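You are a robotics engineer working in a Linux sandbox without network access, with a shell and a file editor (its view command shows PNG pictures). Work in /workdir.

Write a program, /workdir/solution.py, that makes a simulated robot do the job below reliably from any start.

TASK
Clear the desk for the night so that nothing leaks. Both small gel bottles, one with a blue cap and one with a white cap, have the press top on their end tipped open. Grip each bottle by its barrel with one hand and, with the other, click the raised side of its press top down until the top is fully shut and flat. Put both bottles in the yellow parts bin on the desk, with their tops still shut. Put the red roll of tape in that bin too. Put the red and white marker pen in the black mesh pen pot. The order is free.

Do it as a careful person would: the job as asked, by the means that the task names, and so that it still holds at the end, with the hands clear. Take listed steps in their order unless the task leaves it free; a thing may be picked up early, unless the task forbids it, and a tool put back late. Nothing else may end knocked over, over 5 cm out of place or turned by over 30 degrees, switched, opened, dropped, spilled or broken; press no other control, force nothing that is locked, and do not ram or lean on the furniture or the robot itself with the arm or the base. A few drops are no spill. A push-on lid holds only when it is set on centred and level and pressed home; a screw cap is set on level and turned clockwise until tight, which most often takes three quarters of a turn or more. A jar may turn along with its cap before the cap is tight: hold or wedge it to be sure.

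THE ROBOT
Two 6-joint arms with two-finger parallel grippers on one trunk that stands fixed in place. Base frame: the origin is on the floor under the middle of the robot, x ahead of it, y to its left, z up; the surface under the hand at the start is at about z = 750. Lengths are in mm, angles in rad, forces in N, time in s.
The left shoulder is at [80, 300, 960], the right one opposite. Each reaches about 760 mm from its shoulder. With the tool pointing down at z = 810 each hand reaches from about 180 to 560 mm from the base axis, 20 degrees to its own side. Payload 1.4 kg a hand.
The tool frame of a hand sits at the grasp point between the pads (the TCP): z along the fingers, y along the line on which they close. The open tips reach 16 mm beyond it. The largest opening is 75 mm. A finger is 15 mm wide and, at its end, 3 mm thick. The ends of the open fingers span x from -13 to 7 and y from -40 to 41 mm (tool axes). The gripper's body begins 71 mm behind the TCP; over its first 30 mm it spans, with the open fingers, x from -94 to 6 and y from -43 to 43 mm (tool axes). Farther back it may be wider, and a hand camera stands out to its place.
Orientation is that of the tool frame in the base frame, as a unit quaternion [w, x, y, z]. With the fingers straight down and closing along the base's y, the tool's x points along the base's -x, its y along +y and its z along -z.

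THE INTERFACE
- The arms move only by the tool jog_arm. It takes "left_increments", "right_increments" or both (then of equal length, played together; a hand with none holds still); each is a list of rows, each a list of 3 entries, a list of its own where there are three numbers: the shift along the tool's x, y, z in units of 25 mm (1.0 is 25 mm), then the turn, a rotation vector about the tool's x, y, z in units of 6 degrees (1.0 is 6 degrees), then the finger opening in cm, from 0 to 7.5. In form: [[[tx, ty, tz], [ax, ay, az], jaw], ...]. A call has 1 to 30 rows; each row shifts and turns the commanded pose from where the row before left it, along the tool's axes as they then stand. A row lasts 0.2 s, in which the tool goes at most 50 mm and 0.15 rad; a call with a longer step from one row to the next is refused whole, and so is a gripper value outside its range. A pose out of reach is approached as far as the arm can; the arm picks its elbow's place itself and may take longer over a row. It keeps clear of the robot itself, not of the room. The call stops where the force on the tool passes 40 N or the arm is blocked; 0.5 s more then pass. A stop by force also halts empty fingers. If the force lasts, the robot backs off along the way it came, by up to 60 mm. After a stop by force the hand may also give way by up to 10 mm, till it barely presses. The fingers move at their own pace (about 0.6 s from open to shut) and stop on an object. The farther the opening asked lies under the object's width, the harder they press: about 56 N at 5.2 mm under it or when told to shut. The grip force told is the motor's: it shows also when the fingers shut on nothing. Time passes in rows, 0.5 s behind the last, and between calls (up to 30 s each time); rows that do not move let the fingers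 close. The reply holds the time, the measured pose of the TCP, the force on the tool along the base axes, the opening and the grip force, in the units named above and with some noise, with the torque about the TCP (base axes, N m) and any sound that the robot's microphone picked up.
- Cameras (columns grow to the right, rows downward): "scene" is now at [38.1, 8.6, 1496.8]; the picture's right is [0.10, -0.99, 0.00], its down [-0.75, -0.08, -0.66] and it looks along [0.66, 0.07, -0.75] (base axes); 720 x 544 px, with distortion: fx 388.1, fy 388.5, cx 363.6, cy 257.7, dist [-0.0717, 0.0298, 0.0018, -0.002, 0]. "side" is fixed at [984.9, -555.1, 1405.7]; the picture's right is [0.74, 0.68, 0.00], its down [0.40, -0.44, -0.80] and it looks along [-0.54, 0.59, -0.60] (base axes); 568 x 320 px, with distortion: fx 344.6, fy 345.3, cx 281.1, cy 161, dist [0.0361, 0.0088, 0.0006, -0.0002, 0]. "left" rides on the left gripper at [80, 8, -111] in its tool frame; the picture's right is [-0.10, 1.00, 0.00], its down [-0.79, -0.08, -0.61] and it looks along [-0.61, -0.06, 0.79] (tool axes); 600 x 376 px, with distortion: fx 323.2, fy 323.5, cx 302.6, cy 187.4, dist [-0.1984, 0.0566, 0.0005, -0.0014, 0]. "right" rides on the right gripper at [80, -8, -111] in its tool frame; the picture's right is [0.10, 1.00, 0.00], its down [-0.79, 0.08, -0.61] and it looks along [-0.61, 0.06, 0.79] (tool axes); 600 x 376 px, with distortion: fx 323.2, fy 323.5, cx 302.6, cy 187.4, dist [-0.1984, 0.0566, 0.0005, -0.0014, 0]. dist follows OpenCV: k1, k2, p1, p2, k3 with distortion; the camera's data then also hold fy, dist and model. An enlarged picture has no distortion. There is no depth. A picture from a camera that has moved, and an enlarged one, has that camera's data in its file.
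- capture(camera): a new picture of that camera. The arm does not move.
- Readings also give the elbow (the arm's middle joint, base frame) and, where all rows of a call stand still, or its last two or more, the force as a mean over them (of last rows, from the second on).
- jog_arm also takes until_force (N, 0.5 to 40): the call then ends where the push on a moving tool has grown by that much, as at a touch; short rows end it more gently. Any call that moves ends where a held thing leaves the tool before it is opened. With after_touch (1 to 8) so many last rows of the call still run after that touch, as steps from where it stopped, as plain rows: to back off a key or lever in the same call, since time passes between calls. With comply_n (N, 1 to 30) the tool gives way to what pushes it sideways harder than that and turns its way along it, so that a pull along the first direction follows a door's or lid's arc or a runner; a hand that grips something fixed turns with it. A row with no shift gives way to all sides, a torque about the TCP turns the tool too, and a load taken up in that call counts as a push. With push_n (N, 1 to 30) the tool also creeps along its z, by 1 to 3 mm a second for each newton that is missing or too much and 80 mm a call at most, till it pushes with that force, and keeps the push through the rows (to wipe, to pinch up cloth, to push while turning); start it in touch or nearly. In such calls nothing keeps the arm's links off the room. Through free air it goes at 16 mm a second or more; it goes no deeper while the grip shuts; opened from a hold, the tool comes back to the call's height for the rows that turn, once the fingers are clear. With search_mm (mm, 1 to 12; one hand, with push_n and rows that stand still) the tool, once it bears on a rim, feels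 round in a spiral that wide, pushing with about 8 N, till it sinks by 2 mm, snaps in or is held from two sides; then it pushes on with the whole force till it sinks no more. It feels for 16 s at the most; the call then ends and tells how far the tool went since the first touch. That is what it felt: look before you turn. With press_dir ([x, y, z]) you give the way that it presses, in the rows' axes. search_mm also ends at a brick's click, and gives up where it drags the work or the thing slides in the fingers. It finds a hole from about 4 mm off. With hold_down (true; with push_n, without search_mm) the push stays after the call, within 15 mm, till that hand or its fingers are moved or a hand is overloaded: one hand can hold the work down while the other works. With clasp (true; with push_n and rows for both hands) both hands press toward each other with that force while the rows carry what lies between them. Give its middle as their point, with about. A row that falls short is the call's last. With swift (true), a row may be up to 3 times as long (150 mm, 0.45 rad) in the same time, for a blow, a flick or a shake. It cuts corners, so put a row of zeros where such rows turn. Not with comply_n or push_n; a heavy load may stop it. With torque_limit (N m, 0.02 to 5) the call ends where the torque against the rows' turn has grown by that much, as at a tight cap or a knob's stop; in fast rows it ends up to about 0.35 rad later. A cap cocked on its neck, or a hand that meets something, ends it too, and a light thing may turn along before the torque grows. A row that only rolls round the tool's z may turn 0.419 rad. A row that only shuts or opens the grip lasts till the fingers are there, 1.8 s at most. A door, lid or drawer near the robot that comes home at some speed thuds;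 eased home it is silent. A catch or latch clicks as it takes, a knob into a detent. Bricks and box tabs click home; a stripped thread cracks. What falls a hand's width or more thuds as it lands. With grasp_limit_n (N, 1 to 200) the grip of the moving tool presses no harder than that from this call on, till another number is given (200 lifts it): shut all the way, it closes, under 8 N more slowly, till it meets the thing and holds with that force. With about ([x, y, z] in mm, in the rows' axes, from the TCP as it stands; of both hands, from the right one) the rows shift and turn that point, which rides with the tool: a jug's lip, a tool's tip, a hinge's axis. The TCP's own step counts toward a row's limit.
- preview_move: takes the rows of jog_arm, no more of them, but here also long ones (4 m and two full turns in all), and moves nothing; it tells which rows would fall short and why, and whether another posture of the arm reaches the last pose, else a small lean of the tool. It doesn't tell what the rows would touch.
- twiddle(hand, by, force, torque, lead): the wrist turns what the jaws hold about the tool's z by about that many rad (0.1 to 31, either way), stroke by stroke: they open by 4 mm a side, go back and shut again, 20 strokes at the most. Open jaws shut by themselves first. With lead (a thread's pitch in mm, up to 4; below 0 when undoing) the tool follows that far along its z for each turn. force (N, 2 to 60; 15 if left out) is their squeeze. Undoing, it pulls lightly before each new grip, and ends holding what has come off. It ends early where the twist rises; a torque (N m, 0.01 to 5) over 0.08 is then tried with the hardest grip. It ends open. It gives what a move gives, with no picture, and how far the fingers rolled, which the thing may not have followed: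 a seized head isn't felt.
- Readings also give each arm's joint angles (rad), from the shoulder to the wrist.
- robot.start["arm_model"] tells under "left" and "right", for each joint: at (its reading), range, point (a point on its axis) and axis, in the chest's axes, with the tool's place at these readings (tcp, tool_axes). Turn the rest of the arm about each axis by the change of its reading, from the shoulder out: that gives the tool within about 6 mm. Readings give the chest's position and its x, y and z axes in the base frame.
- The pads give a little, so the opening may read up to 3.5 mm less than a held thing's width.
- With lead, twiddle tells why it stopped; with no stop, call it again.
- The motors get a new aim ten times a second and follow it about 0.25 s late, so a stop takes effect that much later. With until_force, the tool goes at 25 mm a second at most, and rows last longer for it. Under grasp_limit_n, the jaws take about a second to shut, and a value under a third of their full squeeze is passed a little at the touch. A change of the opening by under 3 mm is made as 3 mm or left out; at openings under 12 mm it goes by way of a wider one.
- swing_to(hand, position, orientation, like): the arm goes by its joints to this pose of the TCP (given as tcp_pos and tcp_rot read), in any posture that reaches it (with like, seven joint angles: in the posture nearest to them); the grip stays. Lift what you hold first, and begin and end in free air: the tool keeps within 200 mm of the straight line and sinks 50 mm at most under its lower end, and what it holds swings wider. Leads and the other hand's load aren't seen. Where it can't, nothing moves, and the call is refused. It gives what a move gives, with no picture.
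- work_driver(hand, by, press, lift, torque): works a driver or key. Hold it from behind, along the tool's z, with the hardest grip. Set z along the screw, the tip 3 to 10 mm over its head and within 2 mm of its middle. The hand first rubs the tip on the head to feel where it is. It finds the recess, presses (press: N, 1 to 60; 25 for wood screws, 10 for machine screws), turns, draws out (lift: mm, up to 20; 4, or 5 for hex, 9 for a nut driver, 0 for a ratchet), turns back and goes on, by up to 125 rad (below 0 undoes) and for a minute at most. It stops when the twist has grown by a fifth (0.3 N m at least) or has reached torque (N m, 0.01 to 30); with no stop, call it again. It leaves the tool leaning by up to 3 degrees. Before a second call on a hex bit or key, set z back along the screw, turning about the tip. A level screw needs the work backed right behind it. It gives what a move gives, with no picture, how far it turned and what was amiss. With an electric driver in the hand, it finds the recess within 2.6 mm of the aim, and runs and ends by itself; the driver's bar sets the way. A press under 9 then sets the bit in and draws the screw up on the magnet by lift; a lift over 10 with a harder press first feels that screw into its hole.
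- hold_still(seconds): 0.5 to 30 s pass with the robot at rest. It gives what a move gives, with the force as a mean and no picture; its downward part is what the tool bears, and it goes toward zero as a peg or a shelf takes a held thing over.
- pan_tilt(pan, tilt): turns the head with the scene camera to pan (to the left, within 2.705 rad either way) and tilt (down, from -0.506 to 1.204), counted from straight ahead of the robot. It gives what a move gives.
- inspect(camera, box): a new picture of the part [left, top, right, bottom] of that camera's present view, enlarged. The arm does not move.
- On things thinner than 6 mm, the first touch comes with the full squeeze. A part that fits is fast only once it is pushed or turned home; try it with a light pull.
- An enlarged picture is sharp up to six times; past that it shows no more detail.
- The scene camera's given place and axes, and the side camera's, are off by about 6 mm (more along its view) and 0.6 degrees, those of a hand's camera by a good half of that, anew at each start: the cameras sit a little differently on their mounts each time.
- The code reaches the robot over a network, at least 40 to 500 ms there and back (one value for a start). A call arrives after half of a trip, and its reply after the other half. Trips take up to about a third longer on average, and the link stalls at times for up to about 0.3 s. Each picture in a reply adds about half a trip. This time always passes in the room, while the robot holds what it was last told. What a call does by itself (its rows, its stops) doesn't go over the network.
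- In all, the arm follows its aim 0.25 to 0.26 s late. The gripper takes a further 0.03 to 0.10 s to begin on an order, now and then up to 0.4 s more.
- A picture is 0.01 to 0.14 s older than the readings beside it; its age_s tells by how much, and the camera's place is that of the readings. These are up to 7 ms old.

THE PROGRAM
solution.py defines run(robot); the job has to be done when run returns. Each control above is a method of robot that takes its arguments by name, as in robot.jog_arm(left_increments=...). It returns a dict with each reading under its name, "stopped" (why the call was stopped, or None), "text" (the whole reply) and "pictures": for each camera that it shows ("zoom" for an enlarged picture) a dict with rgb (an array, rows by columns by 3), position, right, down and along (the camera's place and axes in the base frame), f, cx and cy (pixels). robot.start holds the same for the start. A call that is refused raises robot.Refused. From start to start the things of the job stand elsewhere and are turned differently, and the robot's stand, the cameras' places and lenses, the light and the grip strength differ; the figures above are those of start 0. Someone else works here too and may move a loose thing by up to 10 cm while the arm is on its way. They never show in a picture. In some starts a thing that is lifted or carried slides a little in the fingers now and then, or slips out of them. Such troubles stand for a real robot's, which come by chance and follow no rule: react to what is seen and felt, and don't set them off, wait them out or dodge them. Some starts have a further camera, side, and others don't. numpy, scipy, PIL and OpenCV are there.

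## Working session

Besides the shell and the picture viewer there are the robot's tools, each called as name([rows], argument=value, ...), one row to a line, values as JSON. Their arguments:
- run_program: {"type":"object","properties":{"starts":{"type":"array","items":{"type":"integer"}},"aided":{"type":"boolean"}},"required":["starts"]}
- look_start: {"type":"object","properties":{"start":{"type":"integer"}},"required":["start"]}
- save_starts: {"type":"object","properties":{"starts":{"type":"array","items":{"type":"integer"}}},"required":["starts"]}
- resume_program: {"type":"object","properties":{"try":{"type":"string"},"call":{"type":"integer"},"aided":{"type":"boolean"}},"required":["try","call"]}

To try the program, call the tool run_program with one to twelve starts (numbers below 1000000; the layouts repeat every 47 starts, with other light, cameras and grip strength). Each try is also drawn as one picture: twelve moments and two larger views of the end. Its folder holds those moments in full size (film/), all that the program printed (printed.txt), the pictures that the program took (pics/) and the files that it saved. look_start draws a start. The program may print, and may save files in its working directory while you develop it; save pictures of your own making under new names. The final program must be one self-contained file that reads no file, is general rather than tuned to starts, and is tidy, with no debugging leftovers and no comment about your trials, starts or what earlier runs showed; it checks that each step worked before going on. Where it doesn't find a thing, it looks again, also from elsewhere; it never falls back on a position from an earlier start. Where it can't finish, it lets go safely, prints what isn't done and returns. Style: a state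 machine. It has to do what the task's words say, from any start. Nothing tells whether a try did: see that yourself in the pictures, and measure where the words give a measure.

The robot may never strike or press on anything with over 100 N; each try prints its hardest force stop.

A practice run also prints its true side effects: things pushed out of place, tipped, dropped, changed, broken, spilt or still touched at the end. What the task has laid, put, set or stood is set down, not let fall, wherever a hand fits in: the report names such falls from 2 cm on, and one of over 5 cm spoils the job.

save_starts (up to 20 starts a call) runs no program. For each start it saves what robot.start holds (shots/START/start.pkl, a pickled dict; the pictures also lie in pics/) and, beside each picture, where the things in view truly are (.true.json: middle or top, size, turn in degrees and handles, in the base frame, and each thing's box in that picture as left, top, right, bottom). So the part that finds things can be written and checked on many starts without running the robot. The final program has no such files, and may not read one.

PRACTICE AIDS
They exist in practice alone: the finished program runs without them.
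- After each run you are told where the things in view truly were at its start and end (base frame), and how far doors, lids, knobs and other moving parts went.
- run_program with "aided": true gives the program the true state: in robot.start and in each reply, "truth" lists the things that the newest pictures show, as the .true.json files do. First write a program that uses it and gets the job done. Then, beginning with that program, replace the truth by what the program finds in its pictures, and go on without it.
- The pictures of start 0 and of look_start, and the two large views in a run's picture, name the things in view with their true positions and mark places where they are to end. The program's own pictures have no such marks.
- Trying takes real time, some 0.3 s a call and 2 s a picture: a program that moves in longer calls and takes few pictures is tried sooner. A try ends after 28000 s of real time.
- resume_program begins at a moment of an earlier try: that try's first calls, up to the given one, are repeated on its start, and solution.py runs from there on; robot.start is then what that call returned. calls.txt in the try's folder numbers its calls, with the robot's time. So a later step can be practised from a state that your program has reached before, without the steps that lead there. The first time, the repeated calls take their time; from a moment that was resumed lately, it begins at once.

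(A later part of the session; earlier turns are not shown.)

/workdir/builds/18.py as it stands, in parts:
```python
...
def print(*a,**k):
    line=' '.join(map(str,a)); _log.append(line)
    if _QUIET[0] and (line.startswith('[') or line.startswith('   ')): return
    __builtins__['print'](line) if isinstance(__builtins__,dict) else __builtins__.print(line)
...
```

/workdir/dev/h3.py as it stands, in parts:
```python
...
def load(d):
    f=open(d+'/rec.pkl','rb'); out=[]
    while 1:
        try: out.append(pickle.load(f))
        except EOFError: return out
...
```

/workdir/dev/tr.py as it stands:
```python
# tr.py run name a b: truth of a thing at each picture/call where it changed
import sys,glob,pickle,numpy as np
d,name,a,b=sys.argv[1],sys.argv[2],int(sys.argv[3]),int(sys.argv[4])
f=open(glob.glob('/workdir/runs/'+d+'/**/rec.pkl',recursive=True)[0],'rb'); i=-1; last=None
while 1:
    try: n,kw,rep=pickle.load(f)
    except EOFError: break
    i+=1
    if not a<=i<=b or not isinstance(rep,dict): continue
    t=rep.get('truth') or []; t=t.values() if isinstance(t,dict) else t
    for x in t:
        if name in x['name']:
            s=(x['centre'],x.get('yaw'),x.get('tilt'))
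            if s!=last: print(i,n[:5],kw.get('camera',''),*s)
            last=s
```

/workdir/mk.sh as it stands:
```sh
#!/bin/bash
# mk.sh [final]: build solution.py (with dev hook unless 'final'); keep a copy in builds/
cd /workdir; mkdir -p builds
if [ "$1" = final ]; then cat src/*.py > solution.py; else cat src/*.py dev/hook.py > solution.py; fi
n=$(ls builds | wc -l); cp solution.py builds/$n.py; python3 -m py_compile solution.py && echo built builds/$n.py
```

```bash
cd /workdir && python3 dev/tr.py 045_start150 "parts bin" 380 396 | cut -c1-120; python3 - <<'E'
import glob,pickle,numpy as np
from scipy.spatial.transform import Rotation as R
f=open(glob.glob('/workdir/runs/045_start150/**/rec.pkl',recursive=True)[0],'rb'); i=-1
while 1:
    try: n,kw,rep=pickle.load(f)
    except EOFError: break
    i+=1
    if 387<=i<=394:
        w,x,y,z=rep['left_tcp_rot']; M=R.from_quat([x,y,z,w]).as_matrix()
        print(i,n[:5],kw.get('grasp_limit_n'),rep['clock'],rep['left_tcp_pos'],rep['left_grip_width'],rep['left_gripper_force'],rep['left_force'],'y',M[:,1].round(2),'z',M[:,2].round(2))
E
grep -n -E "^(BY_|PINCH|Hold|ON_)" -A1 src/f_plan.py | head -40; grep -n -B1 -A32 "def slide" src/f_plan.py | head -80
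```

```text
380 jog_a  [638.0, 227.0, 812.0] 83.0 0
390 jog_a  [638.0, 225.0, 812.0] 83.0 0
391 jog_a  [658.0, 243.0, 813.0] 98.0 0
392 swing  [665.0, 241.0, 813.0] 97.0 0
393 swing  [672.0, 239.0, 813.0] 95.0 0
394 swing  [678.0, 236.0, 813.0] 93.0 0
395 swing  [684.0, 231.0, 813.0] 91.0 0
396 swing  [692.0, 227.0, 813.0] 90.0 0
387 swing None 611.5 [566.1, 304.2, 888.5] 43.8 0.0 [-4.9, 0.7, 1.0] y [-0.11  0.99  0.02] z [ 0.89  0.11 -0.45]
388 swing None 612.3 [571.0, 305.3, 882.1] 43.8 0.1 [-5.9, -0.7, 2.7] y [-0.11  0.99  0.02] z [ 0.89  0.11 -0.44]
389 swing None 613.2 [575.6, 306.4, 874.9] 43.8 0.1 [-3.9, -0.6, 1.7] y [-0.11  0.99  0.01] z [ 0.89  0.1  -0.44]
390 jog_a 6.0 616.5 [577.7, 307.3, 876.5] 10.1 5.6 [-2.0, -0.2, 1.2] y [-0.12  0.99  0.01] z [ 0.89  0.11 -0.44]
391 jog_a 50.0 617.6 [578.1, 307.3, 876.6] 2.6 60.5 [-1.9, -0.1, 1.6] y [-0.12  0.99  0.01] z [ 0.89  0.11 -0.44]
392 swing None 618.5 [586.6, 307.1, 876.8] 2.6 60.4 [-6.2, 0.1, 1.7] y [-0.09  1.    0.01] z [ 0.9   0.08 -0.44]
393 swing None 619.4 [595.0, 307.2, 876.5] 2.6 59.1 [-6.2, -0.6, -0.2] y [-0.06  1.    0.01] z [ 0.9   0.06 -0.44]
394 swing None 620.3 [603.2, 307.3, 876.8] 2.6 59.8 [-8.5, 0.3, 0.9] y [-0.03  1.    0.01] z [ 0.9   0.03 -0.44]
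7:PINCH_SLACK = 0.11
8-
--
10:Hold = namedtuple("Hold", "name open free squeeze least most")
11:BY_CAP = Hold("cap", 48.0, 38.0, 20.0, 19.0, 27.0)
12:BY_FACES = Hold("faces", 50.0, 50.0, 12.0, 20.0, 31.0)
13:BY_BARREL = Hold("barrel", 50.0, 38.0, 15.0, 19.0, 31.0)
14:BY_FLANKS = Hold("flanks", 60.0, 52.0, 20.0, 31.0, 42.0)
15:BY_WALL = Hold("wall", 40.0, 35.0, 25.0, 10.0, 19.0)
16-ACROSS = Hold("across", 75.0, 75.0, 20.0, 55.0, 66.0)
17:BY_SHAFT = Hold("shaft", 42.0, 36.0, 25.0, 13.0, 22.0)
18:PINCHES = {"bin": Hold("rim", 44.0, 30.0, 50.0, 0.8, 16.0), "pot": Hold("rim", 30.0, 20.0, 20.0, 0.5, 9.0),
19-           "bottle": BY_CAP}
317-
318:    def slide(self, arm, thing, wish, ignore=()):
319-        """Plan to pinch a container's rim or a bottle's cap, and slide it to where wish(poses) is least.
320-
321-        A wall that is pinched askew swings almost into line with the fingers as they close. A bottle skims the desk.
322-        """
323-        hold, part = PINCHES[thing.kind], np.linspace(0, 1, 7)[:, None]
324-        lift = SKIM * (hold is BY_CAP) * (part % 1 > 0) * UP
325-        skip = [thing, *ignore, *(other for other in self.world.standing() if other.inside is thing)]
326-
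327-        def build(x):
328-            if thing.kind == "bin":
329-                back = np.abs(x[:, 0]) < 0.33
330-                rim = np.where(back[:, None], np.c_[42 * x[:, 1], 111 + 0 * back],
331-                               np.c_[71 * np.sign(x[:, 0]), 88 * x[:, 1]])
332-                heading = np.where(back, 0, np.pi / 2) + np.pi * (x[:, 2] > 0)
333-                askew = np.sign(x[:, 11]) * np.maximum(np.abs(x[:, 11]) - 0.4, 0) * ~back
334-                cost = 12.0 * back + 150 * np.abs(askew)
335-            else:
336-                rim = 39 * (hold is not BY_CAP) * np.c_[np.cos(3.3 * x[:, 0]), np.sin(3.3 * x[:, 0])]
337-                heading, askew, cost = 3.3 * x[:, 0] + np.pi / 2 + np.pi * (x[:, 2] > 0), 0 * x[:, 0], 0.0
338-            top = CAP_TOP - 2 if hold is BY_CAP else REST_HEIGHT[thing.kind]
339-            height = top - x[:, 12] + 16 * np.cos(x[:, 3]) + 7 * np.sin(x[:, 3])
340-            slack = np.clip(askew, -PINCH_SLACK, PINCH_SLACK)
341-            pinch = frame(np.c_[rim, height], pointing(heading + slack, x[:, 3]))
342-            take = thing.pose @ frame(pinch[:, :3, 3], pointing(heading + askew, x[:, 3]))
343-            lined_up = take @ inverse(pinch)
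344-            start = np.c_[lined_up[:, :2, 3], askew - slack + yaw_of(thing.pose)]
345-            end = x[:, 5:8] + [*thing.pose[:2, 3], yaw_of(thing.pose)]
346-            steps = start[:, None] + (end - start)[:, None] * part + 4 * part * (1 - part) * x[:, None, 8:11]
347-            track = resting(thing.kind, steps[..., 2], steps)
348-            cost += (20 - x[:, 12]) ** 2 + np.linalg.norm(np.diff(steps * [1, 1, 90], axis=1), axis=-1).sum(1) / 8
349-            return way_out(take, x[:, 4], lambda way: 45, 3), track, pinch, cost
350-
```

```bash
cd /workdir && cat > solution.py <<'E'
def run(robot):
    for squeeze in (6, 7.9, 10, 13, 17, 22, 29, 38, 50):
        r = robot.jog_arm(left_increments=[[[0, 0, 0], [0, 0, 0], 0]] * 2, grasp_limit_n=squeeze)
        t = r["truth"]; t = t.values() if isinstance(t, dict) else t
        print(squeeze, r["clock"], r["left_grip_width"], r["left_gripper_force"], r["stopped"],
              [(x["centre"], x["yaw"], x.get("tilt")) for x in t if x["name"] in ("parts bin", "hand gel bottle")])
E
```

```text
(no output)
```

resume_program(try="045_start150", call=389, aided=true)

```text
start 150: the program ran to its end; ended at 625 s after 9 calls; force stops 0; side effects: pen pot was pushed out of place; parts bin was pushed out of place; parts bin is still touched; picture: runs/046_start150/film.png
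truly, at the start (base frame, mm): hand gel bottle middle [591.0, -105.0, 794.0], turned 169.0 degrees; blue press top middle [591.0, -104.0, 850.0], turned to 20.0 degrees (shut 0.0, open 20.0); parts bin middle [795.0, 200.0, 812.0], turned 129.0 degrees; nearly empty gel bottle middle [416.0, -38.0, 794.0], turned 65.0 degrees; white press top middle [416.0, -38.0, 850.0], turned to 20.0 degrees (shut 0.0, open 20.0); insulating tape middle [383.0, 233.0, 759.0], turned -180.0 degrees; marker pen middle [644.0, 57.0, 759.0], turned 105.0 degrees; pen pot middle [610.0, 225.0, 799.0], turned -120.0 degrees; rechargeable battery middle [359.0, 400.0, 778.0], turned 140.0 degrees; rechargeable battery middle [385.0, 426.0, 778.0], turned 29.0 degrees; rechargeable battery middle [334.0, 426.0, 778.0], turned 103.0 degrees; rechargeable battery middle [359.0, 451.0, 778.0], turned -8.0 degrees; battery rack middle [346.0, 438.0, 761.0], turned -45.0 degrees; rechargeable battery middle [308.0, 451.0, 778.0], turned 66.0 degrees; rechargeable battery middle [334.0, 477.0, 778.0], turned -45.0 degrees; test button middle [442.0, 491.0, 786.0], slid to -0.0 (shut 0.0, open 2.0)
truly, at the end (base frame, mm): hand gel bottle middle [713.0, 257.0, 766.0], turned -64.0 degrees; blue press top middle [763.0, 282.0, 766.0], turned to -0.0 degrees (shut 0.0, open 20.0); parts bin middle [661.0, 240.0, 812.0], turned 98.0 degrees; nearly empty gel bottle middle [733.0, 224.0, 798.0], turned 179.0 degrees; white press top middle [733.0, 224.0, 854.0], turned to 0.0 degrees (shut 0.0, open 20.0); insulating tape middle [607.0, 223.0, 763.0], turned 108.0 degrees; marker pen middle [644.0, 57.0, 759.0], turned 105.0 degrees; pen pot middle [515.0, 73.0, 799.0], turned -115.0 degrees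; large steel washer middle [616.0, 404.0, 752.0], turned -45.0 degrees; white gel bottle cap middle [733.0, 224.0, 840.0], turned 179.0 degrees; gel bottle cap middle [750.0, 275.0, 766.0], turned -64.0 degrees; rechargeable battery middle [385.0, 426.0, 778.0], turned 29.0 degrees; test button middle [442.0, 491.0, 786.0], slid to -0.0 (shut 0.0, open 2.0); battery tester lid middle [478.0, 527.0, 806.0], turned to -0.0 degrees (shut 0.0, open 125.0); rechargeable battery middle [359.0, 400.0, 778.0], turned 140.0 degrees; battery tester middle [464.0, 514.0, 779.0], turned -45.0 degrees
truly, parts that move: blue press top turns from 0 (shut) to 20 (open) degrees: 20 at the start, -0 to 20 on the way, -0 at the end; white press top turns from 0 (shut) to 20 (open) degrees: 20 at the start, -0 to 20 on the way, 0 at the end; test button slides from 0 (shut) to 2 (open) mm: -0 at the start, -0 to -0 on the way, -0 at the end; battery tester lid turns from 0 (shut) to 125 (open) degrees: -0 at the start, -0 to -0 on the way, -0 at the end
6 616.5 10.1 4.8 None [([643.0, 222.0, 798.0], -63.0, 0), ([638.0, 225.0, 812.0], 83.0, 0)]
7.9 617.9 2.9 7.3 stopped in row 2 (left hand): the held thing left the tool; the commanded pose is now the measured one [([713.0, 257.0, 766.0], -64.0, 90), ([661.0, 240.0, 812.0], 98.0, 0)]
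10 618.9 2.9 8.0 None [([713.0, 257.0, 766.0], -64.0, 90), ([661.0, 240.0, 812.0], 98.0, 0)]
13 620.0 2.9 11.9 None [([713.0, 257.0, 766.0], -64.0, 90), ([661.0, 240.0, 812.0], 98.0, 0)]
17 621.0 2.9 17.7 None [([713.0, 257.0, 766.0], -64.0, 90), ([661.0, 240.0, 812.0], 98.0, 0)]
22 622.1 2.9 17.9 None [([713.0, 257.0, 766.0], -64.0, 90), ([661.0, 240.0, 812.0], 98.0, 0)]
29 623.2 2.9 30.0 None [([713.0, 257.0, 766.0], -64.0, 90), ([661.0, 240.0, 812.0], 98.0, 0)]
38 624.2 2.9 35.6 None [([713.0, 257.0, 766.0], -64.0, 90), ([661.0, 240.0, 812.0], 98.0, 0)]
50 625.3 2.6 59.6 None [([713.0, 257.0, 766.0], -64.0, 90), ([661.0, 240.0, 812.0], 98.0, 0)]
```

```bash
cd /workdir && cat > solution.py <<'E'
def run(robot):
    def go(opening, squeeze):
        r = robot.jog_arm(left_increments=[[[0, 0, 0], [0, 0, 0], opening / 10]] * 2, grasp_limit_n=squeeze)
        t = r["truth"]; t = t.values() if isinstance(t, dict) else t
        print(opening, squeeze, r["clock"], r["left_grip_width"], r["left_gripper_force"], r["stopped"],
              [(x["centre"], x["yaw"], x.get("tilt")) for x in t if x["name"] in ("parts bin", "hand gel bottle")])
    for opening in (15, 12, 9, 6, 3, 0):
        go(opening, 200)
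    go(0, 50)
E
```

```text
(no output)
```

resume_program(try="045_start150", call=389, aided=true)

```text
start 150: the program ran to its end; ended at 623 s after 7 calls; force stops 0; side effects: pen pot was pushed out of place; parts bin was pushed out of place; parts bin is still touched; picture: runs/047_start150/film.png
truly, at the start (base frame, mm): hand gel bottle middle [591.0, -105.0, 794.0], turned 169.0 degrees; blue press top middle [591.0, -104.0, 850.0], turned to 20.0 degrees (shut 0.0, open 20.0); parts bin middle [795.0, 200.0, 812.0], turned 129.0 degrees; nearly empty gel bottle middle [416.0, -38.0, 794.0], turned 65.0 degrees; white press top middle [416.0, -38.0, 850.0], turned to 20.0 degrees (shut 0.0, open 20.0); insulating tape middle [383.0, 233.0, 759.0], turned -180.0 degrees; marker pen middle [644.0, 57.0, 759.0], turned 105.0 degrees; pen pot middle [610.0, 225.0, 799.0], turned -120.0 degrees; rechargeable battery middle [359.0, 400.0, 778.0], turned 140.0 degrees; rechargeable battery middle [385.0, 426.0, 778.0], turned 29.0 degrees; rechargeable battery middle [334.0, 426.0, 778.0], turned 103.0 degrees; rechargeable battery middle [359.0, 451.0, 778.0], turned -8.0 degrees; battery rack middle [346.0, 438.0, 761.0], turned -45.0 degrees; rechargeable battery middle [308.0, 451.0, 778.0], turned 66.0 degrees; rechargeable battery middle [334.0, 477.0, 778.0], turned -45.0 degrees; test button middle [442.0, 491.0, 786.0], slid to -0.0 (shut 0.0, open 2.0)
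truly, at the end (base frame, mm): hand gel bottle middle [708.0, 253.0, 766.0], turned -63.0 degrees; blue press top middle [757.0, 278.0, 766.0], turned to -0.0 degrees (shut 0.0, open 20.0); parts bin middle [658.0, 243.0, 813.0], turned 98.0 degrees; nearly empty gel bottle middle [736.0, 231.0, 798.0], turned 177.0 degrees; white press top middle [736.0, 231.0, 854.0], turned to 0.0 degrees (shut 0.0, open 20.0); insulating tape middle [619.0, 223.0, 764.0], turned 118.0 degrees; marker pen middle [644.0, 57.0, 759.0], turned 105.0 degrees; pen pot middle [515.0, 73.0, 799.0], turned -115.0 degrees; white gel bottle cap middle [736.0, 231.0, 840.0], turned 177.0 degrees; gel bottle cap middle [745.0, 272.0, 766.0], turned -63.0 degrees; test button middle [442.0, 491.0, 786.0], slid to -0.0 (shut 0.0, open 2.0); rechargeable battery middle [385.0, 426.0, 778.0], turned 29.0 degrees; battery tester lid middle [478.0, 527.0, 806.0], turned to -0.0 degrees (shut 0.0, open 125.0); rechargeable battery middle [359.0, 400.0, 778.0], turned 140.0 degrees; battery tester middle [464.0, 514.0, 779.0], turned -45.0 degrees; rechargeable battery middle [359.0, 451.0, 778.0], turned -8.0 degrees
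truly, parts that move: blue press top turns from 0 (shut) to 20 (open) degrees: 20 at the start, 0 to 20 on the way, -0 at the end; white press top turns from 0 (shut) to 20 (open) degrees: 20 at the start, 0 to 20 on the way, 0 at the end; test button slides from 0 (shut) to 2 (open) mm: -0 at the start, -0 to -0 on the way, -0 at the end; battery tester lid turns from 0 (shut) to 125 (open) degrees: -0 at the start, -0 to -0 on the way, -0 at the end
15 200 614.5 14.8 0.0 None [([642.0, 222.0, 798.0], -63.0, 0), ([638.0, 226.0, 812.0], 83.0, 0)]
12 200 615.5 11.6 0.0 None [([643.0, 221.0, 798.0], -63.0, 0), ([638.0, 225.0, 812.0], 83.0, 0)]
9 200 617.2 9.0 2.3 None [([645.0, 223.0, 798.0], -61.0, 0), ([641.0, 227.0, 812.0], 85.0, 0)]
6 200 618.5 5.2 0.0 None [([708.0, 253.0, 766.0], -62.0, 90), ([658.0, 243.0, 812.0], 98.0, 0)]
3 200 620.3 3.2 4.0 None [([708.0, 253.0, 766.0], -62.0, 90), ([658.0, 243.0, 812.0], 98.0, 0)]
0 200 621.5 2.6 60.1 None [([708.0, 253.0, 766.0], -63.0, 90), ([658.0, 243.0, 813.0], 98.0, 0)]
0 50 622.6 2.6 59.9 None [([708.0, 253.0, 766.0], -63.0, 90), ([658.0, 243.0, 813.0], 98.0, 0)]
```

```bash
cd /workdir
./mk.sh final && cmp solution.py dev/final14.py && echo identical
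```

```text
built builds/19.py
identical
```

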